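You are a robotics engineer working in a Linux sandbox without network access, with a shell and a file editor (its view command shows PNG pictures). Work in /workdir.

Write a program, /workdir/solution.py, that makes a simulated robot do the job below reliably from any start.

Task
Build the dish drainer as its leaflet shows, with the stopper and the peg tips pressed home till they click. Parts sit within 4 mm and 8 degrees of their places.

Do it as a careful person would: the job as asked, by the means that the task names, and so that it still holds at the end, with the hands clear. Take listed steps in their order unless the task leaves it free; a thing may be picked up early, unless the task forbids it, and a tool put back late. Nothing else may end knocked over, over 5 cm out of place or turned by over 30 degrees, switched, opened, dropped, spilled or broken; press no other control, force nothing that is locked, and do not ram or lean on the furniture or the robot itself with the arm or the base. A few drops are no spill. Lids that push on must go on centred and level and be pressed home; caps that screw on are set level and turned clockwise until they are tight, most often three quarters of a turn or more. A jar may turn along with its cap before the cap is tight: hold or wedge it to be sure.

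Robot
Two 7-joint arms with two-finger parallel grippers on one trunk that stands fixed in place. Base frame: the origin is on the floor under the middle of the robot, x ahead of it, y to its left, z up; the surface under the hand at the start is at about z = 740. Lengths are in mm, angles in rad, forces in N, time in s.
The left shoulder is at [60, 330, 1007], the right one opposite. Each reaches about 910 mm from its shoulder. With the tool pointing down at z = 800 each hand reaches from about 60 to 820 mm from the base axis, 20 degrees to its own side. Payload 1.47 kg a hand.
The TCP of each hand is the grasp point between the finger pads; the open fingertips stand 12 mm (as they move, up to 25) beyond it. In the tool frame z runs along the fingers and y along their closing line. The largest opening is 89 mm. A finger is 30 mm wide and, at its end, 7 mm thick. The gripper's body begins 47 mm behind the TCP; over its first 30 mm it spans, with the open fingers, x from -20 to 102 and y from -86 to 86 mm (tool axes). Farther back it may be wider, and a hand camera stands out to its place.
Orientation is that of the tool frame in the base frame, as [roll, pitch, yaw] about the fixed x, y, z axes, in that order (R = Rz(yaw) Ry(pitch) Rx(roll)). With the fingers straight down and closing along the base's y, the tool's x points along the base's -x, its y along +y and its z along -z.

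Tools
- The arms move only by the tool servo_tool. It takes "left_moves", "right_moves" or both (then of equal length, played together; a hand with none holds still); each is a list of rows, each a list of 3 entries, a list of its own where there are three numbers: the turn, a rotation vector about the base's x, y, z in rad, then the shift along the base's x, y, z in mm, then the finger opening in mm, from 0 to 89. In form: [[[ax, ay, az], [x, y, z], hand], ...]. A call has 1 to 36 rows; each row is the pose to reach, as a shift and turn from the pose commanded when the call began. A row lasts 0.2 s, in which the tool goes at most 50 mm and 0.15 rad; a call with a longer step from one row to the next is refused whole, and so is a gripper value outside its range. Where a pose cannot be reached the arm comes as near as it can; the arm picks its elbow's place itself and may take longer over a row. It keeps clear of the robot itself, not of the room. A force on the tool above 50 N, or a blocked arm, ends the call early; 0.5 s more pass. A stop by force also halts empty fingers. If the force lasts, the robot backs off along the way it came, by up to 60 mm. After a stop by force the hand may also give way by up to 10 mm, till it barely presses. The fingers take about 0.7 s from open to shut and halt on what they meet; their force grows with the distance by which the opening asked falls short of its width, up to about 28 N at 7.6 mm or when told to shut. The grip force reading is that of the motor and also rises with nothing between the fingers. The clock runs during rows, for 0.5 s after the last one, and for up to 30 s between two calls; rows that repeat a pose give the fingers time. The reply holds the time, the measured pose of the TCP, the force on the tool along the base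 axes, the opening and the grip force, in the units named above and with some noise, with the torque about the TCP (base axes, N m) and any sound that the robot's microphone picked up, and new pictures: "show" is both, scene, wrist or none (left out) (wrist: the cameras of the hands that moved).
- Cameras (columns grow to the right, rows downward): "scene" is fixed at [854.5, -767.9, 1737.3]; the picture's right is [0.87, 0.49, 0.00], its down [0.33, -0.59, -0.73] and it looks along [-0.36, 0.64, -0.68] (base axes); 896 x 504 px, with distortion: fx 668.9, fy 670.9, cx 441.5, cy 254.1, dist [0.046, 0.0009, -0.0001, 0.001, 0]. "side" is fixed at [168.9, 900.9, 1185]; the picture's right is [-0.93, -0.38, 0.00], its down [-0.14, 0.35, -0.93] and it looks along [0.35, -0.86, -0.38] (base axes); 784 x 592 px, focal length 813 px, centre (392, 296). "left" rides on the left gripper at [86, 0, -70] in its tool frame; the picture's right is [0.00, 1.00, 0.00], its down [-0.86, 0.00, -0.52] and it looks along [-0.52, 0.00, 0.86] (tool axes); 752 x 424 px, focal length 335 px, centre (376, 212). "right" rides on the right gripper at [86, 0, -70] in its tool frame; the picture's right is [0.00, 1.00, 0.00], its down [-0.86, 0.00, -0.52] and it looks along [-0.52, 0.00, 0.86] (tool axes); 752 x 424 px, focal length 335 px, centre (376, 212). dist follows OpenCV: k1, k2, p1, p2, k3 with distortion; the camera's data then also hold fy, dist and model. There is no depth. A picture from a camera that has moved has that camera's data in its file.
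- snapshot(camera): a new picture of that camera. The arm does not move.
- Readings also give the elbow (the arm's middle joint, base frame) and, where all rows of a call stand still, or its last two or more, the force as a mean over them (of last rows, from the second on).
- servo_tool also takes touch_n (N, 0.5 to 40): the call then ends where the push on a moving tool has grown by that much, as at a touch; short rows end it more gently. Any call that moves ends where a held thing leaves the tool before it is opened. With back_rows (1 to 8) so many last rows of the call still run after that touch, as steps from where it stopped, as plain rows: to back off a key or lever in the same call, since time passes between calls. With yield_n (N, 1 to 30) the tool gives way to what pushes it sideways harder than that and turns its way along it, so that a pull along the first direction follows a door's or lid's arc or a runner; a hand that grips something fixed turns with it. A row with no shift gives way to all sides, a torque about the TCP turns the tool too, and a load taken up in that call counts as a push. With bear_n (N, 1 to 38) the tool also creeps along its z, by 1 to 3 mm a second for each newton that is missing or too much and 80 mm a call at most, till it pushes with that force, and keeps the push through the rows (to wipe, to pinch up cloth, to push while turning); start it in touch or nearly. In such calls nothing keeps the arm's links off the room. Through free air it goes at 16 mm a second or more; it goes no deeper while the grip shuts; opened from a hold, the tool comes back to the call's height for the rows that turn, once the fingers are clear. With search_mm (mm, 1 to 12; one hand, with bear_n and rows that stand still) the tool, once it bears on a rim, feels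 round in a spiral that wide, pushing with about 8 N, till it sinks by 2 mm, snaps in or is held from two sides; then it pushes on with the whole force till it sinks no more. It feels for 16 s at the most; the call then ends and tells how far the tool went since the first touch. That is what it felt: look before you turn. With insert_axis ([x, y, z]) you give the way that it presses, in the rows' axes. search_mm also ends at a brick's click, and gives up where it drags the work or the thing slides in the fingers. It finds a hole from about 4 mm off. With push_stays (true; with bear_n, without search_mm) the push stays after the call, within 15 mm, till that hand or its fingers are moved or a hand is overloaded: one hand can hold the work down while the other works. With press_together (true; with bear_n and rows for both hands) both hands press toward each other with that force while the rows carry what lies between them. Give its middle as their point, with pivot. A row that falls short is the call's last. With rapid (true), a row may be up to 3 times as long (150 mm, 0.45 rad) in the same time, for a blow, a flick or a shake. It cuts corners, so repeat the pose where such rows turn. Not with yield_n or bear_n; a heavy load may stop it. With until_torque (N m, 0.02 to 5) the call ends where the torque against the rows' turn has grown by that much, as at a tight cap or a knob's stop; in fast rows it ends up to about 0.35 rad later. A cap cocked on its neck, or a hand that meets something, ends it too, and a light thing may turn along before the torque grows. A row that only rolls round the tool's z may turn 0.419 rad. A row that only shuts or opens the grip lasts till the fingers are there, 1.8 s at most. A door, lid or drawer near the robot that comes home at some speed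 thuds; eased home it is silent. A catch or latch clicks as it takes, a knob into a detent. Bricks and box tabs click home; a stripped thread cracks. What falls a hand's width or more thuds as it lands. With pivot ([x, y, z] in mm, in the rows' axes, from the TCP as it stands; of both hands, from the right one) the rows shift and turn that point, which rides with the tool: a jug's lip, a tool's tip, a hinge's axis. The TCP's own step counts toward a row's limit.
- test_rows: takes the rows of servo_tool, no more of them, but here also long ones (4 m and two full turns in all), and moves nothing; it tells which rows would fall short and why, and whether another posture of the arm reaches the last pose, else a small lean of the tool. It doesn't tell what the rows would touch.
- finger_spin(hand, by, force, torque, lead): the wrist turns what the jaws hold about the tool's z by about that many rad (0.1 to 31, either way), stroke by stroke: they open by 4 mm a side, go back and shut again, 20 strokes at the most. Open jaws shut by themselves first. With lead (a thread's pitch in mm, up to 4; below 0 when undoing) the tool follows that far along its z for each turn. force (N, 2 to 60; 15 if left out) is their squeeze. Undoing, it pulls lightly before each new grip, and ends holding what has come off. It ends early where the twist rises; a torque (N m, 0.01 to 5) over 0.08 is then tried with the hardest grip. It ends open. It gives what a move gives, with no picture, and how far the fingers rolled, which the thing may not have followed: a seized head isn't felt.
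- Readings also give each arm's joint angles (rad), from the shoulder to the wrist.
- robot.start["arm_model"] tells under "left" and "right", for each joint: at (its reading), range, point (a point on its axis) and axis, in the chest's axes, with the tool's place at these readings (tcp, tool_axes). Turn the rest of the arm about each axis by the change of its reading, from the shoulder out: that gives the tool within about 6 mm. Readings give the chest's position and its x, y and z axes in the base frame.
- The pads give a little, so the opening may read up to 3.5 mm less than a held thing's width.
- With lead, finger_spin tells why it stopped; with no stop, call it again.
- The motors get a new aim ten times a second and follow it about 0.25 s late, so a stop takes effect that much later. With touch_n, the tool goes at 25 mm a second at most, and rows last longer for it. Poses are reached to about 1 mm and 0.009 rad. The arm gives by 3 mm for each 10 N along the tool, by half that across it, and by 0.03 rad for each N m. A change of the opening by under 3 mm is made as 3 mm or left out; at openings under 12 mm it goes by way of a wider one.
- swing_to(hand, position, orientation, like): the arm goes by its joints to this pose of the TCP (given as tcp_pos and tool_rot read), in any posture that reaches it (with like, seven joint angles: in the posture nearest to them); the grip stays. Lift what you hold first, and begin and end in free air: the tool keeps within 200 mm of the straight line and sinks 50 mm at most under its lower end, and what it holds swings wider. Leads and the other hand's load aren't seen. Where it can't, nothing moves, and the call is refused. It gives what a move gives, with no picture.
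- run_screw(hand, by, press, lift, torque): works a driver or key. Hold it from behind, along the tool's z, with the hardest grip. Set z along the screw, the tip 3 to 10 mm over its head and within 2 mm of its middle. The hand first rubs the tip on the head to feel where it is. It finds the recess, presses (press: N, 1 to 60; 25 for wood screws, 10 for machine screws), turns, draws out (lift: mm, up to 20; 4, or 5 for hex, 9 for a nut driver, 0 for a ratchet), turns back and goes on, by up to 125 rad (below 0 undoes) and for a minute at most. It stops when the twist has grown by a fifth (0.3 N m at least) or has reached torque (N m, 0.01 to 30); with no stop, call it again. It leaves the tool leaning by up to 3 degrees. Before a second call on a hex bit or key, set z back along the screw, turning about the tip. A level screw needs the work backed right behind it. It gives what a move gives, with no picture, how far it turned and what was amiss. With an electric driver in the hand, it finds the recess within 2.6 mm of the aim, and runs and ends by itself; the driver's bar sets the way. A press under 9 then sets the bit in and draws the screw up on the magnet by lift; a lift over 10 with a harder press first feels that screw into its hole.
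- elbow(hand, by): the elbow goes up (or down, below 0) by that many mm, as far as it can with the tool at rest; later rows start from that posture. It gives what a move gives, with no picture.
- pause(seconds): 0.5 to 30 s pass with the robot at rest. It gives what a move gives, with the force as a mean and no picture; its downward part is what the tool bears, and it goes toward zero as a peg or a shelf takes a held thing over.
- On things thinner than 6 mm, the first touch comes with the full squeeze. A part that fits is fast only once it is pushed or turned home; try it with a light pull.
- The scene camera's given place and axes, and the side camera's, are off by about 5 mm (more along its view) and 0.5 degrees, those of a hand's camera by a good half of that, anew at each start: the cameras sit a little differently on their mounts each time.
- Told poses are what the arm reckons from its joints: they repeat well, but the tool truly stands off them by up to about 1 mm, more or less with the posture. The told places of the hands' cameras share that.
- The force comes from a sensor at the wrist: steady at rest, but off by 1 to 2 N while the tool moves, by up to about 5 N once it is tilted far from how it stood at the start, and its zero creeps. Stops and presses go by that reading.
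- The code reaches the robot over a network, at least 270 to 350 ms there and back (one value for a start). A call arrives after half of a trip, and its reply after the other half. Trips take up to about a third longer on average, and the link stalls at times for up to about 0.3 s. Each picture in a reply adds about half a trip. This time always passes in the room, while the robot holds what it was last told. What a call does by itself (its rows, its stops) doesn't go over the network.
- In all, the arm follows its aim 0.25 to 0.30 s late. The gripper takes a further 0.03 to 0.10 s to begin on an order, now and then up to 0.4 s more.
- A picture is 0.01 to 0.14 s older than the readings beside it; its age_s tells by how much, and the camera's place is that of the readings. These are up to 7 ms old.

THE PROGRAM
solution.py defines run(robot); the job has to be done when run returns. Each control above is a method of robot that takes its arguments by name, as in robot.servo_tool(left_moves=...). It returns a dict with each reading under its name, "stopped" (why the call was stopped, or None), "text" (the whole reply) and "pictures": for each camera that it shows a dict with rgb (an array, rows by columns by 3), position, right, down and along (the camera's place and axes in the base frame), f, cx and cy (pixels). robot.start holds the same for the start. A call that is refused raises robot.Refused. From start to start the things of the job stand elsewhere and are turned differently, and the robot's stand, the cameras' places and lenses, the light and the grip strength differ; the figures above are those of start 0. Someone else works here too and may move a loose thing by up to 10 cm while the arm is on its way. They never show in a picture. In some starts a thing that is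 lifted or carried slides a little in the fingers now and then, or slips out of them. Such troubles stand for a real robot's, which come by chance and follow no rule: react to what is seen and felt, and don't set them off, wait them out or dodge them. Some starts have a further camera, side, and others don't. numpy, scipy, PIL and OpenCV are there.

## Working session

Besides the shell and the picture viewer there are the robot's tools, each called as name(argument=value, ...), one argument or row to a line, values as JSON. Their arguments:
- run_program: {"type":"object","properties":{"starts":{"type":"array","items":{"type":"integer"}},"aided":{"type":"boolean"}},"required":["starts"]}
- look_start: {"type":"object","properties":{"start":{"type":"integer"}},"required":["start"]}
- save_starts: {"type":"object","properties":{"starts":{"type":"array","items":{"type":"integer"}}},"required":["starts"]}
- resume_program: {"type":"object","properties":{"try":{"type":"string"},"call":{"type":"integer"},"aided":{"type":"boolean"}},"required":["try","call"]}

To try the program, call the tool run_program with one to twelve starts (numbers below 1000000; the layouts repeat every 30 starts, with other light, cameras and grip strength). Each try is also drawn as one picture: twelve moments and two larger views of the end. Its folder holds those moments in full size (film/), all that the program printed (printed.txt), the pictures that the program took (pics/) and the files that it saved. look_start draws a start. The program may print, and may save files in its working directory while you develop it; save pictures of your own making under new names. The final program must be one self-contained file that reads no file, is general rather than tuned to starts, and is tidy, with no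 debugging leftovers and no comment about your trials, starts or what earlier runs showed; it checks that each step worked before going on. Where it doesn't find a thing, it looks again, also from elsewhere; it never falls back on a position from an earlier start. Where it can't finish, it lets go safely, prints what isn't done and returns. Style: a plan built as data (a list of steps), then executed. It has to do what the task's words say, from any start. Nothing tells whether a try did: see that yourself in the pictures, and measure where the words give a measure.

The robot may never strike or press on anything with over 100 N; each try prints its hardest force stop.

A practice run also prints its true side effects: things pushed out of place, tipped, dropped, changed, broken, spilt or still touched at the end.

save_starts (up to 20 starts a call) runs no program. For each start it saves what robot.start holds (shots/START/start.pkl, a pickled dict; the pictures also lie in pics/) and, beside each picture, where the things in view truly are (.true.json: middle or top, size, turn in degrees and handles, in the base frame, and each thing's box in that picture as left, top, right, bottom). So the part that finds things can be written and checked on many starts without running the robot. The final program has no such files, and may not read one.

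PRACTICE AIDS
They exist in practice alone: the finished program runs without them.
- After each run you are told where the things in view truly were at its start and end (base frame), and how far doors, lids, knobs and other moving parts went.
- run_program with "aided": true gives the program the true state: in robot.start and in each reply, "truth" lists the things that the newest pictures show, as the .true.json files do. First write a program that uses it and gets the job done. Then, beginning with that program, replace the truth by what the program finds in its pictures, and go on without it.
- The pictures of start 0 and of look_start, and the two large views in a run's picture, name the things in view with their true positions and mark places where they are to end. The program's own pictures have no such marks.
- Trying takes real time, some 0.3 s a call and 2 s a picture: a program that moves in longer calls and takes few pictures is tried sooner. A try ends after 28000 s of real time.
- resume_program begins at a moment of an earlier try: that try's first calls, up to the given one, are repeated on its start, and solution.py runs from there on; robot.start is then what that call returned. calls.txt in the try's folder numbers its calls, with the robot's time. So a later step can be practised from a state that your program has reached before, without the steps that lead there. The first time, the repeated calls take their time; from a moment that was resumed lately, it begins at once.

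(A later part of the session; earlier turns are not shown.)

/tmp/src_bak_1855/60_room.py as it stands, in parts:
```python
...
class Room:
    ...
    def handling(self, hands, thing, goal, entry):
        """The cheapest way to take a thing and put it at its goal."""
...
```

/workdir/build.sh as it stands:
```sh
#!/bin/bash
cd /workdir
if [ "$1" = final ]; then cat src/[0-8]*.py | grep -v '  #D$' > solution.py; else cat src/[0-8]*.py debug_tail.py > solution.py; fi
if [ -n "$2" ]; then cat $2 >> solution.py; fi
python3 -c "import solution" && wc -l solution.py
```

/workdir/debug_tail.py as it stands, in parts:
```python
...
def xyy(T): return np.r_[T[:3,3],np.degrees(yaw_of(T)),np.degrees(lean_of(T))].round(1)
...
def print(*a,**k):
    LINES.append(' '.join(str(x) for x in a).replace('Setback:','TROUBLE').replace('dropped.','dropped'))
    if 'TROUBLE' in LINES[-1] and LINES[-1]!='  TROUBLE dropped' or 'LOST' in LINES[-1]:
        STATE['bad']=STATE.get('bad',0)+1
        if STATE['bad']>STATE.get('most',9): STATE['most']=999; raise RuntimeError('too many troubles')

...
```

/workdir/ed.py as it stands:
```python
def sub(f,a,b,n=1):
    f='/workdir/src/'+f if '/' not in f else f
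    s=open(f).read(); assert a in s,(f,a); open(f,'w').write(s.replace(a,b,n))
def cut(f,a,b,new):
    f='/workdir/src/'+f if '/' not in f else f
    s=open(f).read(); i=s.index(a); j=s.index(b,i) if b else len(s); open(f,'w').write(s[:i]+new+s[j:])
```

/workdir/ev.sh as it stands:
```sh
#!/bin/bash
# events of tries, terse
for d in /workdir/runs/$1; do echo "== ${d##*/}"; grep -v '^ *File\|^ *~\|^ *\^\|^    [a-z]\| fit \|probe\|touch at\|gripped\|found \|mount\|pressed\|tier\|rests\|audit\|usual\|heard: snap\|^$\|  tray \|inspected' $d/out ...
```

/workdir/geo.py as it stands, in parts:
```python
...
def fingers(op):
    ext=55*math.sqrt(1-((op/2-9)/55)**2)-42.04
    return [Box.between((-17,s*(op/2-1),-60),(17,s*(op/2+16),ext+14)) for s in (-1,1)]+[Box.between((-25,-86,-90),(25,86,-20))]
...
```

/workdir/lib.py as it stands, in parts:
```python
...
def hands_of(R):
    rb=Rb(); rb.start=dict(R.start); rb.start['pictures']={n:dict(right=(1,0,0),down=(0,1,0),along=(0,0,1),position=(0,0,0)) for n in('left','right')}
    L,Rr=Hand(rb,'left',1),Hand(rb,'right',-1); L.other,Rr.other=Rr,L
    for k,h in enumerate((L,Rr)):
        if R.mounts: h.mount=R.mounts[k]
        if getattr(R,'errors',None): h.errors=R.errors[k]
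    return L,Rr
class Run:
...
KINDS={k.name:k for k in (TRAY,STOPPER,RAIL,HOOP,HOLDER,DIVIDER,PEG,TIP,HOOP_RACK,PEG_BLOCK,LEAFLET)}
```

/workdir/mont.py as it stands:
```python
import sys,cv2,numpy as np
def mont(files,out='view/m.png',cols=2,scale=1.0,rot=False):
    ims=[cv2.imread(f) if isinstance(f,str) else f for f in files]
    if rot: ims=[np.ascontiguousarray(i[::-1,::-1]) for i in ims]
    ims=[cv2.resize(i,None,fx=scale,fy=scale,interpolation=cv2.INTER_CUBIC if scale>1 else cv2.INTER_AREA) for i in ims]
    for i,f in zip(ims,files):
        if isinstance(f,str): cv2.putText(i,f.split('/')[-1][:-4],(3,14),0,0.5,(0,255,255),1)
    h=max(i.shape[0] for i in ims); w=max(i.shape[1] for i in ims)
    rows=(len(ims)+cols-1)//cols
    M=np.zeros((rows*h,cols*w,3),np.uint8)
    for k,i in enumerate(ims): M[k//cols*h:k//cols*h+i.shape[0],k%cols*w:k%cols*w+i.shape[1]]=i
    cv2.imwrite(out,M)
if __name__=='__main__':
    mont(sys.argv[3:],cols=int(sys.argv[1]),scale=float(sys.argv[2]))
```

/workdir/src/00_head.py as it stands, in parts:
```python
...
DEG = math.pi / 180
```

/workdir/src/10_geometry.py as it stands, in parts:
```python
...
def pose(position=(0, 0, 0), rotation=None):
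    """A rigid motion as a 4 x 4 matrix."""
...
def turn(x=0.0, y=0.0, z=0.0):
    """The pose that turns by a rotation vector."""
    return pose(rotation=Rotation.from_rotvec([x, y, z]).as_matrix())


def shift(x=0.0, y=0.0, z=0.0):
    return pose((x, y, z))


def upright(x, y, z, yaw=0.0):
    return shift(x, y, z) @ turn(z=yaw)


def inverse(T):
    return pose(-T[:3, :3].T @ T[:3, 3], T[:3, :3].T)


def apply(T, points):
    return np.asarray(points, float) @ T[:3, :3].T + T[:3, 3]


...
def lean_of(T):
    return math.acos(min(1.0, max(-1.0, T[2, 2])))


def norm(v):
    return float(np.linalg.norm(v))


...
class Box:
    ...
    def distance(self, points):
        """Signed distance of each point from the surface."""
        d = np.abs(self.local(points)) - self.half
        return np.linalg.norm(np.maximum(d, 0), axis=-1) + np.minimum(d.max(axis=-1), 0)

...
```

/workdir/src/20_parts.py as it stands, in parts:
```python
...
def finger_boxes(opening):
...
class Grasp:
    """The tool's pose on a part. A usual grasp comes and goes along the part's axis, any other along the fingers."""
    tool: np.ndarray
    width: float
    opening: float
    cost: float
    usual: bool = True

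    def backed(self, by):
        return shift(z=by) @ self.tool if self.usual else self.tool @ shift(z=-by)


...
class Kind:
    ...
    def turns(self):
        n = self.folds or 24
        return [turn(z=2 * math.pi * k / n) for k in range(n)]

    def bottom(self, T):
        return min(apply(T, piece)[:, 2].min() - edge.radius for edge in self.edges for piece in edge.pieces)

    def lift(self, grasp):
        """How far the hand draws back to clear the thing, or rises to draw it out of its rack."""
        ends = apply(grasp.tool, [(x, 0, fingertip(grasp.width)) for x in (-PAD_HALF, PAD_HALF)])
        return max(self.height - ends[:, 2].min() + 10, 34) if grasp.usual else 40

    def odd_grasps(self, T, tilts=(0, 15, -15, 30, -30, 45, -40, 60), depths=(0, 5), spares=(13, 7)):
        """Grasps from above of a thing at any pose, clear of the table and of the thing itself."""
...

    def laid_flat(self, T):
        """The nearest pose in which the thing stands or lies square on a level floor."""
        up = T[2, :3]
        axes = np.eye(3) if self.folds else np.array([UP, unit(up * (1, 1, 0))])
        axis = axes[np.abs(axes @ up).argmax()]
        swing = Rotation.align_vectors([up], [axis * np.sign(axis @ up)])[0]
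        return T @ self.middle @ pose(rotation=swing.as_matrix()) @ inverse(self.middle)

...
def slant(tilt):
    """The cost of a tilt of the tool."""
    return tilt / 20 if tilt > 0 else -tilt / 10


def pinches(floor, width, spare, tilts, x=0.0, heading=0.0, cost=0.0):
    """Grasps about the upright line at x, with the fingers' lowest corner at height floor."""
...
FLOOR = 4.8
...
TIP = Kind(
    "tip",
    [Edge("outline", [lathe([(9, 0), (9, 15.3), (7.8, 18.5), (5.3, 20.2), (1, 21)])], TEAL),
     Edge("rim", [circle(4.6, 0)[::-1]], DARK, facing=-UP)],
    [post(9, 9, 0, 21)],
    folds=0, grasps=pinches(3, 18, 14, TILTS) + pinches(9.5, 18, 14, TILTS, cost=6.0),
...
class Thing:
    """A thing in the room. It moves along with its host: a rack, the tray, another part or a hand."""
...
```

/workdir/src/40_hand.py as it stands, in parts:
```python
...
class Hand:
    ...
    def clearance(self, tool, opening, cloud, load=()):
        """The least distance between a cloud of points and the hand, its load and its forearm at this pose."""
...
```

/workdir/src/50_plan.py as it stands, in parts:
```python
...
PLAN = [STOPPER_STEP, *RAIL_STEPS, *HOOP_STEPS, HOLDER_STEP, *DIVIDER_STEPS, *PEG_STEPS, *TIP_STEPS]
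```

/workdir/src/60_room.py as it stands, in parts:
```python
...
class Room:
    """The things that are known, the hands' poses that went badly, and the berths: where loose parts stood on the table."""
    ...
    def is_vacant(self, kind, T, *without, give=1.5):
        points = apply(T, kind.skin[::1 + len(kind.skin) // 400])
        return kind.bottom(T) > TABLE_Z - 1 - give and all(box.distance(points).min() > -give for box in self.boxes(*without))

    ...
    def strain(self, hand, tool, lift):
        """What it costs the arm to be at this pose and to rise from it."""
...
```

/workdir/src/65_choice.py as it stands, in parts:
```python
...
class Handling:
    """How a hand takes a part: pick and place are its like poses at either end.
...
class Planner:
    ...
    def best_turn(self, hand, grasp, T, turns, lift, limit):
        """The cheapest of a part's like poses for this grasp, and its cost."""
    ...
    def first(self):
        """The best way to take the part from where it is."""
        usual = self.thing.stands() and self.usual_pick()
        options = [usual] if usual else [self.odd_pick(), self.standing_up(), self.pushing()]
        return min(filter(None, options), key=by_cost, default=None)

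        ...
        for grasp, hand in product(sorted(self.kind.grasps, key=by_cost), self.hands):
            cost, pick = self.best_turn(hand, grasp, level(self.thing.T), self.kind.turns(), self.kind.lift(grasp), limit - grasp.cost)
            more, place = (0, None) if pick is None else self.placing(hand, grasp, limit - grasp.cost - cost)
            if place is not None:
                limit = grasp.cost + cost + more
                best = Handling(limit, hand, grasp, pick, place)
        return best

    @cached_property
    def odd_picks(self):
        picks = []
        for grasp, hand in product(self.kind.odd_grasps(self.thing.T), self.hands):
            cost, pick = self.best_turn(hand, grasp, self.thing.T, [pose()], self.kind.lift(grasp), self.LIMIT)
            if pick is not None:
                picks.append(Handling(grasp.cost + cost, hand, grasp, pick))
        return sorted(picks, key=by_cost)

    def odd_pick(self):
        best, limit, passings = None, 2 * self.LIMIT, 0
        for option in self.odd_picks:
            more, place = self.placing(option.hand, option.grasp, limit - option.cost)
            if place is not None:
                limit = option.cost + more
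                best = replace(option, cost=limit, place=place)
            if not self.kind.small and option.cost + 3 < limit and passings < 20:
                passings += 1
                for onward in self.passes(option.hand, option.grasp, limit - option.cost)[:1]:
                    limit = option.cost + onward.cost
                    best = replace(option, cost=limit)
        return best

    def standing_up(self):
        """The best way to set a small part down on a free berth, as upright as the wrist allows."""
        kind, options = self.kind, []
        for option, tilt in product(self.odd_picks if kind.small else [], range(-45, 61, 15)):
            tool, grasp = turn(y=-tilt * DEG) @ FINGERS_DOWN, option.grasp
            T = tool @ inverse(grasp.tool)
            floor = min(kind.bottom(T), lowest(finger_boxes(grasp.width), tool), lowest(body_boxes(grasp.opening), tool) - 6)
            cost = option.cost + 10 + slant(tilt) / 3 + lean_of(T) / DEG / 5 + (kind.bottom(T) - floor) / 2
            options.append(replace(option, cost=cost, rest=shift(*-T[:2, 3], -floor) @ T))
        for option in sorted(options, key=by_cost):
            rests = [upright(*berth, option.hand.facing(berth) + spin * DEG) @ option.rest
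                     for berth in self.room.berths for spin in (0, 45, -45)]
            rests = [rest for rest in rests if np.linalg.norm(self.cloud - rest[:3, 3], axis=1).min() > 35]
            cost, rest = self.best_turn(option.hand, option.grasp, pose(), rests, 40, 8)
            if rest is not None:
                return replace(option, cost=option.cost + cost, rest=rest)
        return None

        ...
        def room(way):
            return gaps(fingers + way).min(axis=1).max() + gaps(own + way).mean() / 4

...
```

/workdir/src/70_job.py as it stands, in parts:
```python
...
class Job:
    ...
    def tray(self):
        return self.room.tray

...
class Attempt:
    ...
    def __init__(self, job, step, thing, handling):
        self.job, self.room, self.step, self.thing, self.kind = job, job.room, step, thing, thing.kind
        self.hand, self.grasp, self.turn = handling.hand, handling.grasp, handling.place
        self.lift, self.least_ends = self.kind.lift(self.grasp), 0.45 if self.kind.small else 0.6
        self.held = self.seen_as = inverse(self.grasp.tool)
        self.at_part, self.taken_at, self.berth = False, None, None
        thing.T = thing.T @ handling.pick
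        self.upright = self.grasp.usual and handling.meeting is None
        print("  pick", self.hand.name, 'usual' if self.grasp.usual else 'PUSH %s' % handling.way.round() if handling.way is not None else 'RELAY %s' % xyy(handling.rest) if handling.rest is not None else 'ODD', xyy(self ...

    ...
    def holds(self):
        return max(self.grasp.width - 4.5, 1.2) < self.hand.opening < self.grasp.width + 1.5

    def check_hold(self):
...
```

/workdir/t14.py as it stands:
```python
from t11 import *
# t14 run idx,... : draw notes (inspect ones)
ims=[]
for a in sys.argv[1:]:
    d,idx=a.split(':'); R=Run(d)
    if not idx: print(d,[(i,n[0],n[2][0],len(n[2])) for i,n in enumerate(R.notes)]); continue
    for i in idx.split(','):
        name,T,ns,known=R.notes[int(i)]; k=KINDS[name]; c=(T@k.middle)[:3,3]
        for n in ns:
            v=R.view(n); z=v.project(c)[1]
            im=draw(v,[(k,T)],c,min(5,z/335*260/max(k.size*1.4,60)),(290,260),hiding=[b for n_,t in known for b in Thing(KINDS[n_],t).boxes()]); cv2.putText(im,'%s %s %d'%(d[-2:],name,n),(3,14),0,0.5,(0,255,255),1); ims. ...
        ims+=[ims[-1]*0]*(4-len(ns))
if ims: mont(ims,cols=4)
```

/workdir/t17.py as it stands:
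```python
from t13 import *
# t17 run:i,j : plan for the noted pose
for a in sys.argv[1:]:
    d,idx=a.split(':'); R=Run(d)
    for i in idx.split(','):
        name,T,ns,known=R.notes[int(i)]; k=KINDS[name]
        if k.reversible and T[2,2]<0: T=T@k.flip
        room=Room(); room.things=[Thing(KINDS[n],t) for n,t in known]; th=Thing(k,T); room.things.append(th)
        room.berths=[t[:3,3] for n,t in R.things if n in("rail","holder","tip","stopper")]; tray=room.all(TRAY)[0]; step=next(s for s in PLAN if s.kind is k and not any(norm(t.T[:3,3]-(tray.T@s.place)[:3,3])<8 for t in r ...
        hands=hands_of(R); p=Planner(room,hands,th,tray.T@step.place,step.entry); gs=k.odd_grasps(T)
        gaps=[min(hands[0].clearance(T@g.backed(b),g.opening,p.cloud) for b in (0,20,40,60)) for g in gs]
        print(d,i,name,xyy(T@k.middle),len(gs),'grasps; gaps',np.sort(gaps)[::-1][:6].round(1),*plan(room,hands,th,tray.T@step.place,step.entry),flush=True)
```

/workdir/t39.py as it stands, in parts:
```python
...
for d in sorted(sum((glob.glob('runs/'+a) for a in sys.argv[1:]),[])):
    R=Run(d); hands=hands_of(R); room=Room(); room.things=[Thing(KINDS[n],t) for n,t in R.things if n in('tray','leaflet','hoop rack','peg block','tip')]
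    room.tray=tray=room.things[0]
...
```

run_program(
  starts=[43,46,47,48,49,52],
)

```text
start 43: the program ran to its end; ended at 1138 s after 607 calls; force stops 0; side effects: none; picture: runs/042_start43/film.png
truly, at the start (base frame, mm): bamboo rail middle [245.0, 290.0, 750.0], turned -96.0 degrees; bamboo rail middle [259.0, -9.0, 750.0], turned -114.0 degrees; plate hoop middle [391.0, 392.0, 794.0], turned 1.0 degrees; plate hoop middle [427.0, 393.0, 794.0], turned 1.0 degrees; plate hoop middle [463.0, 393.0, 794.0], turned 1.0 degrees; plate hoop middle [499.0, 394.0, 794.0], turned 1.0 degrees; plate hoop middle [535.0, 394.0, 794.0], turned 1.0 degrees; plate hoop middle [571.0, 395.0, 794.0], turned 1.0 degrees; glass peg middle [454.0, -250.0, 801.0], turned 88.0 degrees; glass peg middle [409.0, -248.0, 801.0], turned 88.0 degrees; glass peg middle [364.0, -246.0, 801.0], turned 88.0 degrees; cream cutlery holder middle [498.0, -129.0, 790.0], turned -89.0 degrees; divider middle [497.0, -251.0, 800.0], turned -92.0 degrees; divider middle [542.0, -253.0, 800.0], turned -92.0 degrees; peg tip middle [258.0, -219.0, 750.0], turned -150.0 degrees; peg tip middle [233.0, -174.0, 750.0], turned 172.0 degrees
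truly, at the end (base frame, mm): bamboo rail middle [502.0, 182.0, 755.0], turned -90.0 degrees; bamboo rail middle [402.0, 183.0, 755.0], turned -90.0 degrees; plate hoop middle [451.0, 253.0, 795.0], turned -90.0 degrees; plate hoop middle [451.0, 226.0, 795.0], turned -90.0 degrees; plate hoop middle [452.0, 197.0, 795.0], turned -90.0 degrees; plate hoop middle [451.0, 169.0, 795.0], turned -90.0 degrees; plate hoop middle [452.0, 139.0, 795.0], turned -90.0 degrees; plate hoop middle [451.0, 108.0, 795.0], turned -90.0 degrees; glass peg middle [380.0, 40.0, 802.0], turned 115.0 degrees; glass peg middle [452.0, 40.0, 802.0], turned 133.0 degrees; glass peg middle [524.0, 40.0, 802.0], turned 147.0 degrees; cream cutlery holder middle [493.0, -26.0, 795.0], turned -91.0 degrees; divider middle [512.0, -26.0, 805.0], turned -91.0 degrees; divider middle [475.0, -26.0, 805.0], turned -92.0 degrees; peg tip middle [452.0, 40.0, 858.0], turned -77.0 degrees; peg tip middle [524.0, 40.0, 858.0], turned -120.0 degrees
 cpu 102.6 calls 607 undone [] 0 troubles

start 46: the program ran to its end; ended at 1274 s after 629 calls; force stops 0; side effects: none; picture: runs/042_start46/film.png
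truly, at the start (base frame, mm): bamboo rail middle [321.0, 315.0, 750.0], turned -114.0 degrees; bamboo rail middle [336.0, -15.0, 750.0], turned 89.0 degrees; plate hoop middle [448.0, 388.0, 794.0], turned 6.0 degrees; plate hoop middle [483.0, 392.0, 794.0], turned 6.0 degrees; plate hoop middle [519.0, 396.0, 794.0], turned 6.0 degrees; plate hoop middle [555.0, 400.0, 794.0], turned 6.0 degrees; plate hoop middle [591.0, 403.0, 794.0], turned 6.0 degrees; plate hoop middle [627.0, 407.0, 794.0], turned 6.0 degrees; glass peg middle [523.0, -239.0, 801.0], turned 105.0 degrees; glass peg middle [480.0, -250.0, 801.0], turned 105.0 degrees; glass peg middle [436.0, -262.0, 801.0], turned 105.0 degrees; cream cutlery holder middle [493.0, -121.0, 790.0], turned -81.0 degrees; divider middle [566.0, -228.0, 800.0], turned -75.0 degrees; divider middle [609.0, -217.0, 800.0], turned -75.0 degrees; peg tip middle [290.0, -132.0, 750.0], turned -166.0 degrees; peg tip middle [315.0, 143.0, 750.0], turned 68.0 degrees
truly, at the end (base frame, mm): bamboo rail middle [552.0, 183.0, 755.0], turned -90.0 degrees; bamboo rail middle [452.0, 183.0, 755.0], turned 90.0 degrees; plate hoop middle [501.0, 256.0, 795.0], turned -90.0 degrees; plate hoop middle [501.0, 228.0, 795.0], turned -90.0 degrees; plate hoop middle [501.0, 200.0, 795.0], turned -90.0 degrees; plate hoop middle [502.0, 168.0, 795.0], turned -90.0 degrees; plate hoop middle [502.0, 139.0, 795.0], turned -90.0 degrees; plate hoop middle [502.0, 108.0, 795.0], turned -90.0 degrees; glass peg middle [430.0, 40.0, 802.0], turned 131.0 degrees; glass peg middle [501.0, 40.0, 802.0], turned 146.0 degrees; glass peg middle [573.0, 40.0, 802.0], turned 148.0 degrees; cream cutlery holder middle [544.0, -26.0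, 795.0], turned -90.0 degrees; divider middle [562.0, -26.0, 805.0], turned 91.0 degrees; divider middle [526.0, -27.0, 805.0], turned 91.0 degrees; peg tip middle [573.0, 40.0, 858.0], turned -109.0 degrees; peg tip middle [501.0, 40.0, 858.0], turned 3.0 degrees
 cpu 156.8 calls 629 undone [] 0 troubles

start 47: the program ran to its end; ended at 1157 s after 563 calls; force stops 0; side effects: none; picture: runs/042_start47/film.png
truly, at the start (base frame, mm): bamboo rail middle [350.0, 217.0, 750.0], turned -76.0 degrees; bamboo rail middle [400.0, -33.0, 750.0], turned -81.0 degrees; plate hoop middle [429.0, 353.0, 794.0], turned -2.0 degrees; plate hoop middle [465.0, 352.0, 794.0], turned -2.0 degrees; plate hoop middle [501.0, 351.0, 794.0], turned -2.0 degrees; plate hoop middle [537.0, 350.0, 794.0], turned -2.0 degrees; plate hoop middle [573.0, 349.0, 794.0], turned -2.0 degrees; plate hoop middle [609.0, 348.0, 794.0], turned -2.0 degrees; glass peg middle [555.0, -303.0, 801.0], turned 93.0 degrees; glass peg middle [510.0, -306.0, 801.0], turned 93.0 degrees; glass peg middle [465.0, -308.0, 801.0], turned 93.0 degrees; cream cutlery holder middle [761.0, -225.0, 790.0], turned 3.0 degrees; divider middle [599.0, -301.0, 800.0], turned -87.0 degrees; divider middle [643.0, -299.0, 800.0], turned -87.0 degrees; peg tip middle [334.0, 35.0, 750.0], turned -6.0 degrees; peg tip middle [405.0, -188.0, 750.0], turned -163.0 degrees
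truly, at the end (base frame, mm): bamboo rail middle [602.0, 133.0, 755.0], turned -90.0 degrees; bamboo rail middle [502.0, 133.0, 755.0], turned -90.0 degrees; plate hoop middle [552.0, 205.0, 795.0], turned -90.0 degrees; plate hoop middle [552.0, 177.0, 795.0], turned -90.0 degrees; plate hoop middle [552.0, 145.0, 795.0], turned -90.0 degrees; plate hoop middle [552.0, 118.0, 795.0], turned -90.0 degrees; plate hoop middle [552.0, 87.0, 795.0], turned -90.0 degrees; plate hoop middle [552.0, 59.0, 795.0], turned -90.0 degrees; glass peg middle [480.0, -10.0, 802.0], turned 119.0 degrees; glass peg middle [552.0, -10.0, 802.0], turned 167.0 degrees; glass peg middle [624.0, -10.0, 802.0], turned 166.0 degrees; cream cutlery holder middle [595.0, -75.0, 795.0], turned -90.0 degrees; divider middle [613.0, -75.0, 805.0], turned -90.0 degrees; divider middle [578.0, -76.0, 805.0], turned 90.0 degrees; peg tip middle [552.0, -10.0, 858.0], turned -61.0 degrees; peg tip middle [480.0, -10.0, 858.0], turned -179.0 degrees
 cpu 121.9 calls 563 undone [] 0 troubles

start 48: the program ran to its end; ended at 1216 s after 607 calls; force stops 0; side effects: none; picture: runs/042_start48/film.png
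truly, at the start (base frame, mm): bamboo rail middle [415.0, 198.0, 750.0], turned -102.0 degrees; bamboo rail middle [444.0, -105.0, 750.0], turned -100.0 degrees; plate hoop middle [541.0, 320.0, 794.0], turned -9.0 degrees; plate hoop middle [577.0, 314.0, 794.0], turned -9.0 degrees; plate hoop middle [612.0, 308.0, 794.0], turned -9.0 degrees; plate hoop middle [648.0, 302.0, 794.0], turned -9.0 degrees; plate hoop middle [683.0, 296.0, 794.0], turned -9.0 degrees; plate hoop middle [719.0, 290.0, 794.0], turned -9.0 degrees; glass peg middle [602.0, -325.0, 801.0], turned 90.0 degrees; glass peg middle [557.0, -325.0, 801.0], turned 90.0 degrees; glass peg middle [512.0, -325.0, 801.0], turned 90.0 degrees; cream cutlery holder middle [606.0, -224.0, 790.0], turned -107.0 degrees; divider middle [646.0, -325.0, 800.0], turned -90.0 degrees; divider middle [691.0, -325.0, 800.0], turned -90.0 degrees; peg tip middle [513.0, -253.0, 750.0], turned -2.0 degrees; peg tip middle [495.0, -426.0, 750.0], turned -102.0 degrees
truly, at the end (base frame, mm): bamboo rail middle [652.0, 82.0, 755.0], turned -90.0 degrees; bamboo rail middle [552.0, 82.0, 755.0], turned -90.0 degrees; plate hoop middle [602.0, 154.0, 795.0], turned -90.0 degrees; plate hoop middle [601.0, 126.0, 795.0], turned -90.0 degrees; plate hoop middle [601.0, 96.0, 795.0], turned -90.0 degrees; plate hoop middle [602.0, 70.0, 795.0], turned -90.0 degrees; plate hoop middle [601.0, 39.0, 795.0], turned -90.0 degrees; plate hoop middle [601.0, 9.0, 795.0], turned -90.0 degrees; glass peg middle [530.0, -60.0, 802.0], turned 118.0 degrees; glass peg middle [602.0, -60.0, 802.0], turned 151.0 degrees; glass peg middle [674.0, -60.0, 802.0], turned 150.0 degrees; cream cutlery holder middle [645.0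, -126.0, 795.0], turned -90.0 degrees; divider middle [663.0, -127.0, 805.0], turned -90.0 degrees; divider middle [627.0, -126.0, 805.0], turned -90.0 degrees; peg tip middle [602.0, -60.0, 858.0], turned 1.0 degrees; peg tip middle [674.0, -60.0, 858.0], turned -87.0 degrees
 cpu 140.9 calls 607 undone [] 0 troubles

start 49: the program ran to its end; ended at 1345 s after 638 calls; force stops 0; side effects: none; picture: runs/042_start49/film.png
truly, at the start (base frame, mm): bamboo rail middle [326.0, 375.0, 750.0], turned 100.0 degrees; bamboo rail middle [322.0, 61.0, 750.0], turned -91.0 degrees; plate hoop middle [419.0, 399.0, 794.0], turned 3.0 degrees; plate hoop middle [455.0, 401.0, 794.0], turned 3.0 degrees; plate hoop middle [491.0, 403.0, 794.0], turned 3.0 degrees; plate hoop middle [526.0, 406.0, 794.0], turned 3.0 degrees; plate hoop middle [562.0, 408.0, 794.0], turned 3.0 degrees; plate hoop middle [598.0, 410.0, 794.0], turned 3.0 degrees; glass peg middle [378.0, -228.0, 801.0], turned 89.0 degrees; glass peg middle [333.0, -227.0, 801.0], turned 89.0 degrees; glass peg middle [288.0, -226.0, 801.0], turned 89.0 degrees; cream cutlery holder middle [519.0, -130.0, 790.0], turned -95.0 degrees; divider middle [422.0, -228.0, 800.0], turned -91.0 degrees; divider middle [467.0, -229.0, 800.0], turned -91.0 degrees; peg tip middle [282.0, 110.0, 750.0], turned -111.0 degrees; peg tip middle [277.0, 164.0, 750.0], turned 61.0 degrees
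truly, at the end (base frame, mm): bamboo rail middle [452.0, 183.0, 755.0], turned 90.0 degrees; bamboo rail middle [552.0, 183.0, 755.0], turned -90.0 degrees; plate hoop middle [501.0, 255.0, 795.0], turned -90.0 degrees; plate hoop middle [501.0, 226.0, 795.0], turned -90.0 degrees; plate hoop middle [502.0, 197.0, 795.0], turned -90.0 degrees; plate hoop middle [501.0, 168.0, 795.0], turned -90.0 degrees; plate hoop middle [502.0, 137.0, 795.0], turned -90.0 degrees; plate hoop middle [502.0, 111.0, 795.0], turned -90.0 degrees; glass peg middle [430.0, 40.0, 802.0], turned 124.0 degrees; glass peg middle [502.0, 40.0, 802.0], turned 148.0 degrees; glass peg middle [574.0, 40.0, 802.0], turned 46.0 degrees; cream cutlery holder middle [545.0, -25.0, 795.0], turned -90.0 degrees; divider middle [563.0, -25.0, 805.0], turned -90.0 degrees; divider middle [527.0, -26.0, 805.0], turned -90.0 degrees; peg tip middle [502.0, 40.0, 858.0], turned -174.0 degrees; peg tip middle [574.0, 40.0, 858.0], turned 0.0 degrees
 cpu 158.4 calls 638 undone [] 1 troubles

start 52: the program ran to its end; ended at 1066 s after 541 calls; force stops 0; side effects: none; picture: runs/042_start52/film.png
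truly, at the start (base frame, mm): bamboo rail middle [389.0, 219.0, 750.0], turned -94.0 degrees; bamboo rail middle [453.0, 14.0, 750.0], turned -94.0 degrees; plate hoop middle [463.0, 381.0, 794.0], turned -2.0 degrees; plate hoop middle [499.0, 380.0, 794.0], turned -2.0 degrees; plate hoop middle [535.0, 379.0, 794.0], turned -2.0 degrees; plate hoop middle [571.0, 377.0, 794.0], turned -2.0 degrees; plate hoop middle [607.0, 376.0, 794.0], turned -2.0 degrees; plate hoop middle [643.0, 375.0, 794.0], turned -2.0 degrees; glass peg middle [602.0, -225.0, 801.0], turned 90.0 degrees; glass peg middle [557.0, -225.0, 801.0], turned 90.0 degrees; glass peg middle [512.0, -225.0, 801.0], turned 90.0 degrees; cream cutlery holder middle [587.0, -141.0, 790.0], turned -93.0 degrees; divider middle [646.0, -225.0, 800.0], turned -90.0 degrees; divider middle [691.0, -225.0, 800.0], turned -90.0 degrees; peg tip middle [398.0, -117.0, 750.0], turned -130.0 degrees; peg tip middle [586.0, -286.0, 750.0], turned -84.0 degrees
truly, at the end (base frame, mm): bamboo rail middle [652.0, 183.0, 755.0], turned -90.0 degrees; bamboo rail middle [552.0, 183.0, 755.0], turned -90.0 degrees; plate hoop middle [601.0, 255.0, 795.0], turned -90.0 degrees; plate hoop middle [601.0, 227.0, 795.0], turned -90.0 degrees; plate hoop middle [601.0, 197.0, 795.0], turned -90.0 degrees; plate hoop middle [601.0, 167.0, 795.0], turned -90.0 degrees; plate hoop middle [602.0, 139.0, 795.0], turned -90.0 degrees; plate hoop middle [601.0, 108.0, 795.0], turned -90.0 degrees; glass peg middle [530.0, 40.0, 802.0], turned 119.0 degrees; glass peg middle [602.0, 40.0, 802.0], turned 139.0 degrees; glass peg middle [674.0, 41.0, 802.0], turned 152.0 degrees; cream cutlery holder middle [645.0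, -25.0, 795.0], turned -90.0 degrees; divider middle [664.0, -26.0, 805.0], turned -90.0 degrees; divider middle [628.0, -25.0, 805.0], turned -90.0 degrees; peg tip middle [602.0, 40.0, 858.0], turned -155.0 degrees; peg tip middle [530.0, 40.0, 858.0], turned -177.0 degrees
 cpu 92.8 calls 541 undone [] 0 troubles
```

```bash
cd /workdir && ./ev.sh '042*' 90 2000; grep -h ' mount\|found tray' runs/042*/out.txt; grep -h 'audit' runs/042_start46/out.txt | grep -v ' fit '
```

```text
== 042_start43
stopper| af|ra1| #134 TEST right hand  the arm would meet the other arm|ra2|ho1|ho2|ho3|ho4|ho5| af|ho6|cutlery holder|di1|di2| #383 TEST left hand  the arm would meet the other arm| af|pe1|pe2|pe3|ti1|ti2|ti3|The dish drainer is built.|cpu 102.6 calls 607|

== 042_start46
stopper|ra1|ra2|ho1|ho2|ho3|ho4|ho5| af|ho6|cutlery holder| af| af|di1| #418 TEST left hand  the arm would meet the other arm| af|di2|pe1|pe2|pe3|ti1|ti2|ti3|The dish drainer is built.|cpu 156.8 calls 629|

== 042_start47
stopper|ra1|ra2|ho1|ho2|ho3| af|ho4|ho5|ho6|cutlery holder| af|di1|di2|pe1|pe2|pe3|ti1|ti2|ti3|The dish drainer is built.|cpu 121.9 calls 563|

== 042_start48
stopper|ra1|ra2|ho1|ho2|ho3|ho4|ho5|ho6|cutlery holder| af| af|di1|di2|pe1|pe2|pe3|ti1|ti2|ti3|The dish drainer is built.|cpu 140.9 calls 607|

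== 042_start49
stopper|ra1|ra2| #140  the held thing left the tool| TROUBLE the right hand was stopped| FOUND rail [292.9 271.9 749.5 90.7 0. ] None|ra2|ho1| af|ho2|ho3|ho4| af|ho5|ho6|cutlery holder|di1|di2|pe1|pe2|pe3|ti1|ti2|ti3|The dish drainer is built.|cpu 158.4 calls 638|

== 042_start52
stopper|ra1|ra2|ho1|ho2|ho3|ho4|ho5|ho6|cutlery holder|di1| af|di2|pe1|pe2|pe3|ti1|ti2|ti3|The dish drainer is built.|cpu 92.8 calls 541|

  found tray [452.7 114.1 740.6 -90.1   0.1]
  mount [-2.9 -0.2  3.6  2.4 -4.9 -5.9 -0.3 -0.7  0.4 -1.  -1.   0.2  0.4]
  mount [ 0.4 -2.1 -0.7  0.4 -3.5 -1.8  0.7  8.  -2.6 -5.5  3.8  7.3  0.1]
  found tray [501.6 114.7 740.8 -90.    0. ]
  mount [-3.5  1.5 -2.6  2.5  0.5 -0.4 -0.5  1.   0.9 -1.1 -0.1  0.6  0.1]
  mount [ 2.8 -0.9  0.   1.   2.9 -2.8  0.8 -0.7  2.8  0.4 -1.4  1.5 -0.3]
  found tray [552.2  64.8 740.3 -89.9   0.1]
  mount [ 4.2 -0.2  2.8 -1.8  1.7 -3.6  0.  -0.2 -0.2 -0.1  0.6  0.5  0.3]
  mount [ 0.8 -1.7  0.1  5.7  2.3 -5.8  0.1  0.8  0.  -0.1 -0.8 -0.1 -0.6]
  found tray [602.3  14.1 739.6 -90.1   0.1]
  mount [-1.1  0.5  1.1  1.9 -0.4 -1.  -0.6  1.6  2.8 -2.8 -1.3  0.8  0.2]
  mount [-2.3 -0.2 -6.5  5.3  2.1 -1.6 -1.3  0.1  0.4  0.8 -0.2 -0.6 -0.3]
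  found tray [502.4 115.4 740.4 -89.9   0.1]
  mount [ 0.8  1.5  1.5 -5.7 -0.1 -3.7 -0.4  0.2 -0.5  0.3  0.7  0.3  0.3]
  mount [ 1.4 -0.4 -0.1  0.1  5.1  1.3 -0.  -1.6  0.3  0.6 -0.3 -0.7 -0.1]
  found tray [601.9 114.4 739.6 -90.    0.1]
  mount [-0.1  1.8 -3.8 -4.9 -1.2  0.6 -0.5  1.5  0.8 -0.1 -0.5 -1.1 -0.2]
  mount [ 1.5  0.6 -5.8 -0.5  0.5  3.5 -1.2  1.  -0.3  0.6  0.3 -0.7  0.3]
  audit stopper i 0.92 87 [-0.2 -0.6 -0.2  0.4 -0.   0. ]
  audit rail 1 on 0.8 510 [-0.5 -0.2 -0.1 -0.7  0.3 -0. ]
  audit rail 2 on 0.84 403 [-0.6 -0.6 -0.3 -1.1  0.6 -0.1]
  audit hoop 1 in 0.88 377 [ 0.4  1.  -0.9 -0.2 -1.4 -0.1]
  audit hoop 2 in 0.89 395 [ 0.4 -0.2 -0.4 -3.4 -1.2  0.1]
  audit hoop 3 in 0.89 409 [ 0.3 -0.4  0.  -4.3 -1.1  0.1]
  audit hoop 4 in 0.9 358 [ 0.3  0.6  0.3 -0.2 -0.5 -0.1]
  audit hoop 5 in 0.91 425 [ 0.3  0.5  0.3 -0.3  0.2 -0.1]
  audit hoop 6 in 0.92 422 [ 0.3  0.1  0.5  1.6 -0.5  0.1]
  audit cutlery h 0.77 887 [ 0.6 -0.3 -0.9 -0.  -0.2  0.5]
  audit divider 1 0.49 183 [ 0.1  0.8  0.3  0.5 -0.4  0.4]
  audit divider 2 0.54 180 [-0.6  1.5 -0.9  0.7 -0.4  0.4]
  audit peg 1 in  0.96 87 [ 0.3 -0.3 -0.2  0.1  0.2 -0. ]
  audit peg 2 in  0.96 63 [ 0.3 -0.6  0.5  0.1  0.2 -0. ]
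  audit peg 3 in  0.93 81 [-0.4 -0.2 -0.  -0.2 -0.1  0. ]
  audit tip 1 on  0.85 124 [-0.3  0.3  0.3  0.3 -0.1  0. ]
  audit tip 2 on  0.89 132 [-0.6  0.2 -0.   0.1 -0.4  0. ]
  audit tip 3 on  0.83 126 [ 0.5 -0.9  0.2  0.4  0.4  0. ]
```

View /workdir/runs/042_start46/film.png

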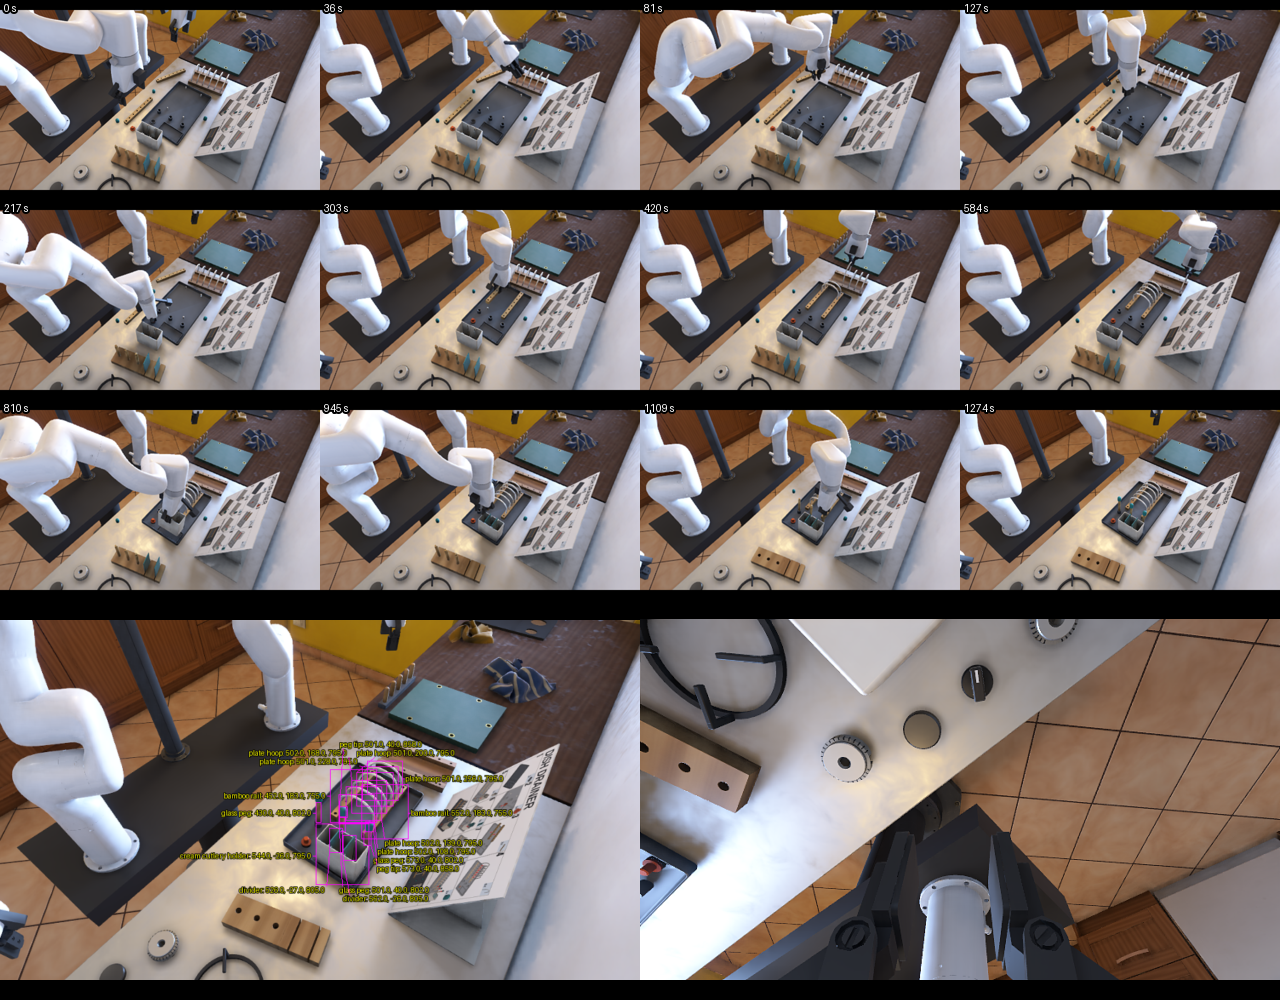

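```bash
cd /workdir && cp -r src src_bak_042 && cat > t40.py <<'EOF'
from lib import *
R=Run('041*39'); hands=hands_of(R); room=Room(); room.things=[Thing(KINDS[n],t) for n,t in R.things if n in('tray','leaflet','hoop rack','peg block')]
room.tray=tray=room.things[0]; room.berths=[t[:3,3] for n,t in R.things if n in("rail","holder","tip","stopper")]
for s in PLAN[:-1]: room.things.append(Thing(s.kind,tray.T@s.place))
cloud=room.cloud(); xs=range(50,170,12); G={}
print('     ',*['%5d'%x for x in xs])
for y in (-94,-82,-70,-58,-46,-34,-25):
    row=[]
    for x in xs:
        c=''
        for yaw in (None,0,45,90,135):
            T=tray.T@(shift(x,y,FLOOR) if yaw is None else upright(x,y,FLOOR+9,yaw*DEG)@turn(y=math.pi/2)@inverse(TIP.middle))
            if not room.is_vacant(TIP,T,give=2.5): c+='#'; continue
            if yaw not in G: G[yaw]=TIP.odd_grasps(T) if yaw is not None else [replace(g,tool=h@g.tool) for g in TIP.grasps for h in TIP.turns()[::2]]
            near=cloud[np.linalg.norm(cloud-T[:3,3],axis=1)<35]; ok=False
            for g in G[yaw]:
                loc=apply(inverse(T@g.tool),near)
                if len(near) and min(b.distance(loc).min() for b in finger_boxes(g.opening))<0.3: continue
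                if any(room.strain(h,T@g.tool,40)<20 and h.clearance(T@g.tool,g.opening,cloud)>0.3 for h in hands): ok=True; break
            c+='o' if ok else '.'
        row.append(c)
    print('%5d'%y,*row,flush=True)
EOF
time timeout 500 python3 t40.py
```

```text
         50    62    74    86    98   110   122   134   146   158
  -94 o.... o.... o.... o.... o.... o.... o.... o.... o.... .....
  -82 o.... ##### ##### ##### ..... o.... o..#. o.### o.### ...#.
  -70 ..... ##### ##### ##### ..... ..... ##### ##### ##### #####
  -58 ..... ##.## ##### ##### ..... o.... ##### ##### ##### #####
  -46 ..... ..... ...o. ..... ..... o...o ##.#o ##### ##### ##.#.
  -34 ..... ..... ...o. ..... ....o ....o o.... ..... o..o. .....
  -25 ..... ..... ..... ..... ..... ..... ..... ..... ..... .....
real	0m38.620s
user	0m37.436s
sys	0m0.210s
```

```bash
cd /workdir && for f in exp5.py exp6.py exp7.py exp8.py; do echo "--- $f"; cat $f; done; grep -h -A1 'pick .* usual' runs/042_start4[36]/out.txt | grep gripped | head -0; grep -h 'gripped' runs/042_start43/out.txt | tr '\n' ' '; sed -n '955,975p' runs/041_start39/calls.txt | cut -c1-150
```

```text
--- exp5.py
# drop parts on purpose
RND=np.random.default_rng(int(abs(hash(time.time()))%1e6))
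_put=Attempt.put; DROPPED=[]
R_,H_,D_,P_,T_=RAIL_STEPS,HOOP_STEPS,DIVIDER_STEPS,PEG_STEPS,TIP_STEPS
SETS=[([*R_,*H_],[R_[1],H_[1],H_[4]]),
      ([HOLDER_STEP,*D_,*P_],[D_[0],D_[1],P_[1]]),
      ([*R_,*H_],[R_[0],H_[0],H_[5]])]
_sv2=Job.survey
def _survey2(self):
    _sv2(self); k=PICK(self); PLAN[:]=SETS[k][0]; STATE['drops']=SETS[k][1]
Job.survey=_survey2
def _dput(self):
    job=self.job
    if DROPPED.count(self.step)>=STATE['drops'].count(self.step): return _put(self)
    DROPPED.append(self.step); hand=self.hand
    way=job.way(hand,self.over_goal(self.step.entry+25))
    poses=sum(hand.poses(way,15),[]); k=int(RND.integers(0,max(1,len(poses)-4)))
    here=hand.aim; done=0
    for w,leg in zip(way,hand.poses(way,15)):
        if done+len(leg)>k: break
        hand.move(w); done+=len(leg)
    hand.move(poses[k]); rows=hand.rows((poses[k+1:]+poses[-1:]*4)[:4])
    for r in rows: r[2]=min(89.,self.grasp.width+25)
    hand.asked=rows[-1][2]
    hand.read(job.robot.servo_tool(**{hand.name+'_moves':rows})); hand.aim=hand.T
    print('  INJECT drop',k,len(poses)); raise Trouble('dropped')
Attempt.put=_dput
PICK=lambda job:int(job.tray.T[0,3]/50+job.tray.T[1,3]/50+.5)%3
STATE['most']=3
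--- exp6.py
PLAN[:]=[HOLDER_STEP,*DIVIDER_STEPS]; STATE['most']=5; already([HOLDER_STEP])
--- exp7.py
# drop parts on purpose
RND=np.random.default_rng(int(abs(hash(time.time()))%1e6))
_put=Attempt.put; DROPPED=[]
R_,H_,D_,P_,T_=RAIL_STEPS,HOOP_STEPS,DIVIDER_STEPS,PEG_STEPS,TIP_STEPS
SETS=[([STOPPER_STEP,*P_,*T_],[STOPPER_STEP,P_[1],T_[0],T_[2]])]
_sv2=Job.survey
def _survey2(self):
    _sv2(self); k=PICK(self); PLAN[:]=SETS[k][0]; STATE['drops']=SETS[k][1]
Job.survey=_survey2
def _dput(self):
    job=self.job
    if DROPPED.count(self.step)>=STATE['drops'].count(self.step): return _put(self)
    DROPPED.append(self.step); hand=self.hand
    way=job.way(hand,self.over_goal(self.step.entry+25))
    poses=sum(hand.poses(way,15),[]); k=int(RND.integers(0,max(1,len(poses)-4)))
    here=hand.aim; done=0
    for w,leg in zip(way,hand.poses(way,15)):
        if done+len(leg)>k: break
        hand.move(w); done+=len(leg)
    hand.move(poses[k]); rows=hand.rows((poses[k+1:]+poses[-1:]*4)[:4])
    for r in rows: r[2]=min(89.,self.grasp.width+25)
    hand.asked=rows[-1][2]
    hand.read(job.robot.servo_tool(**{hand.name+'_moves':rows})); hand.aim=hand.T
    print('  INJECT drop',k,len(poses)); raise Trouble('dropped')
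Attempt.put=_dput
PICK=lambda job:0
STATE['most']=6
--- exp8.py
def run(robot):
    job=Job(Logged(robot)); h=job.hands[1]
    job.tray=Thing(TRAY,upright(452,114.6,740,-90*DEG)); job.room.things+=[job.tray]+[Thing(PEG,s.place,job.tray) for s in PEG_STEPS]+[Thing(HOLDER,upright(477,-127,740,69*DEG))]
    ss=Job.sidestep
    def s2(self,hand): ss(self,hand); builtins.print('side',hand.T[:3,3],hand.elbow)
    Job.sidestep=s2
    try: job.park(h)
    except Trouble as e: builtins.print(e)
    builtins.print(h.elbow,h.T[:3,3],[l[:90] for l in LINES])
  gripped 13.6 [-0.1  0.2  0.9]   gripped 20.0 [-0.1  0.   0.6]   gripped 20.0 [-0.4  0.3  1.6]   gripped 6.0 [0.3 0.5 0.8]   gripped 6.0 [-0.7  0.   0.4]   gripped 6.0 [0.8 0.2 2.5]   gripped 6.0 [0.4 0.2 0.5]   gripped 6.0 [ 0.5 -0.5  0.3]   gripped 6.0 [0.6 0.  0.9]   gripped 56.0 [0.  0.4 0.4]   gripped 2.8 [0.  0.3 0.5]   gripped 2.8 [1.1 0.3 0.1]   gripped 12.0 [0.2 0.2 0.5]   gripped 12.0 [0.1 0.1 0.6]   gripped 12.0 [-0.2  0.   0.5]   gripped 14.8 [-0.7  0.   0.9]   gripped 15.2 [-0.1  0.3  0.2]   gripped 14.8 [ 0.2 -0.2  0.3] 955 1914.4 s snapshot
956 1916.7 s servo_tool
957 1919.3 s servo_tool
958 1919.7 s test_rows
959 1921.5 s servo_tool
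960 1923.2 s servo_tool
961 1924.8 s servo_tool
962 1926.7 s servo_tool
963 1928.2 s servo_tool
964 1929.9 s servo_tool
965 1934.1 s servo_tool
966 1935.2 s swing_to
967 1935.6 s test_rows
968 1940.6 s servo_tool
969 1942.1 s servo_tool
970 1942.4 s snapshot
971 1942.8 s test_rows
972 1947.1 s servo_tool
973 1948.3 s servo_tool
974 1948.6 s snapshot
975 1949.1 s test_rows
```

```bash
cd /workdir && cat > e.py <<'EOF'
from ed import *
f='20_parts.py'
sub(f,'''    """The tool's pose on a part. A usual grasp comes and goes along the part's axis, any other along the fingers."""
''','''    """The tool's pose on a part. A usual grasp comes and goes along the part's axis, any other along the fingers.

    In a rough grasp the part may twist as the jaws close.
    """
''')
sub(f,'''    usual: bool = True

''','''    usual: bool = True
    rough: bool = False

''')
sub(f,'''    def laid_flat(self''','''    def rough_grasps(self, T):
        """Grasps of a small thing from all sides, whichever way it lies."""
        width, over = min(span.width for span in self.spans), shift(*(T @ self.middle)[:2, 3], self.bottom(T))
        return [Grasp(inverse(T) @ over @ grasp.tool, width, grasp.opening, grasp.cost, usual=False, rough=True)
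                for floor, heading in product((2, 6), np.arange(0, 360, 15) * DEG)
                for grasp in pinches(floor, width, self.size + 11 - width, (0, 25, 45), heading=heading, cost=floor)]

    def laid_flat(self''')
f='65_choice.py'
cut(f,'''    @cached_property
    def odd_picks''','    def odd_pick(','''    def picks(self, grasps):
        """The ways to take the part as it lies with one of these grasps, the cheapest first."""
        picks = []
        for grasp, hand in product(grasps, self.hands):
            cost, pick = self.best_turn(hand, grasp, self.thing.T, [pose()], self.kind.lift(grasp), self.LIMIT)
            if pick is not None:
                picks.append(Handling(grasp.cost + cost, hand, grasp, pick))
        return sorted(picks, key=by_cost)

    @cached_property
    def odd_picks(self):
        return self.picks(self.kind.odd_grasps(self.thing.T))

''')
sub(f,'''        kind, options = self.kind, []
        for option, tilt in product(self.odd_picks if kind.small else [], range(-45, 61, 15)):
''','''        kind, options = self.kind, []
        picks = self.odd_picks or self.picks(kind.rough_grasps(self.thing.T)) if kind.small else []
        for option, tilt in product(picks, range(-45, 61, 15)):
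''')
sub(f,'''            cost = option.cost + 10 + slant(tilt) / 3 + lean_of(T) / DEG / 5 + (kind.bottom(T) - floor) / 2
''','''            cost = option.cost + 10 + slant(tilt) / 3 + (8 if grasp.rough else lean_of(T) / DEG / 5) + (kind.bottom(T) - floor) / 2
''')
f='70_job.py'
sub(f,'''        return max(self.grasp.width - 4.5, 1.2) < self.hand.opening < self.grasp.width + 1.5
''','''        grasp = self.grasp
        return max(grasp.width - 4.5, 1.2) < self.hand.opening < (grasp.opening - 3 if grasp.rough else grasp.width + 1.5)
''')
sub(f,"'RELAY %s' % xyy(handling.rest)","'RELAY%s %s' % (' rough' * self.grasp.rough, xyy(handling.rest))")
EOF
python3 e.py && ./build.sh && sed -i 's/tray=room.all(TRAY)\[0\]; step/room.tray=tray=room.all(TRAY)[0]; step/' t17.py && python3 t14.py '041*39:' | cut -c1-900 && time python3 t17.py '041*39:11,13'
```

```text
2259 solution.py
041*39 [(0, 'stopper', 130, 4), (1, 'stopper', 149, 4), (2, 'stopper', 215, 4), (3, 'stopper', 234, 4), (4, 'stopper', 297, 4), (5, 'stopper', 316, 4), (6, 'rail', 395, 4), (7, 'rail', 415, 4), (8, 'tip', 875, 4), (9, 'tip', 895, 4), (10, 'tip', 990, 4), (11, 'tip', 1009, 4), (12, 'tip', 1059, 4), (13, 'tip', 1077, 4), (14, 'tip', 1114, 4), (15, 'tip', 1132, 4), (16, 'tip', 1170, 4), (17, 'tip', 1188, 4), (18, 'tip', 1225, 4), (19, 'tip', 1243, 4), (20, 'tip', 1312, 4), (21, 'tip', 1330, 4), (22, 'tip', 1367, 4), (23, 'tip', 1385, 4), (24, 'tip', 1422, 4), (25, 'tip', 1440, 4)]
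041*39 11 tip [ 412.8 -132.4  753.9   34.5   90. ] 128 grasps; gaps [-3.3 -3.3 -3.3 -3.3 -3.3 -3.3] tilt 0 | right odd [-20.1  23.3 -12.7  89.8  90. ] cost 46.4 drag [ -3. -19.   0.] 13.0
041*39 13 tip [ 411.6 -145.7  755.1   34.4   90. ] 128 grasps; gaps [-2.  -2.  -2.6 -2.8 -2.8 -2.8] NONE 13.2
real	0m33.469s
user	0m32.916s
sys	0m0.098s
```

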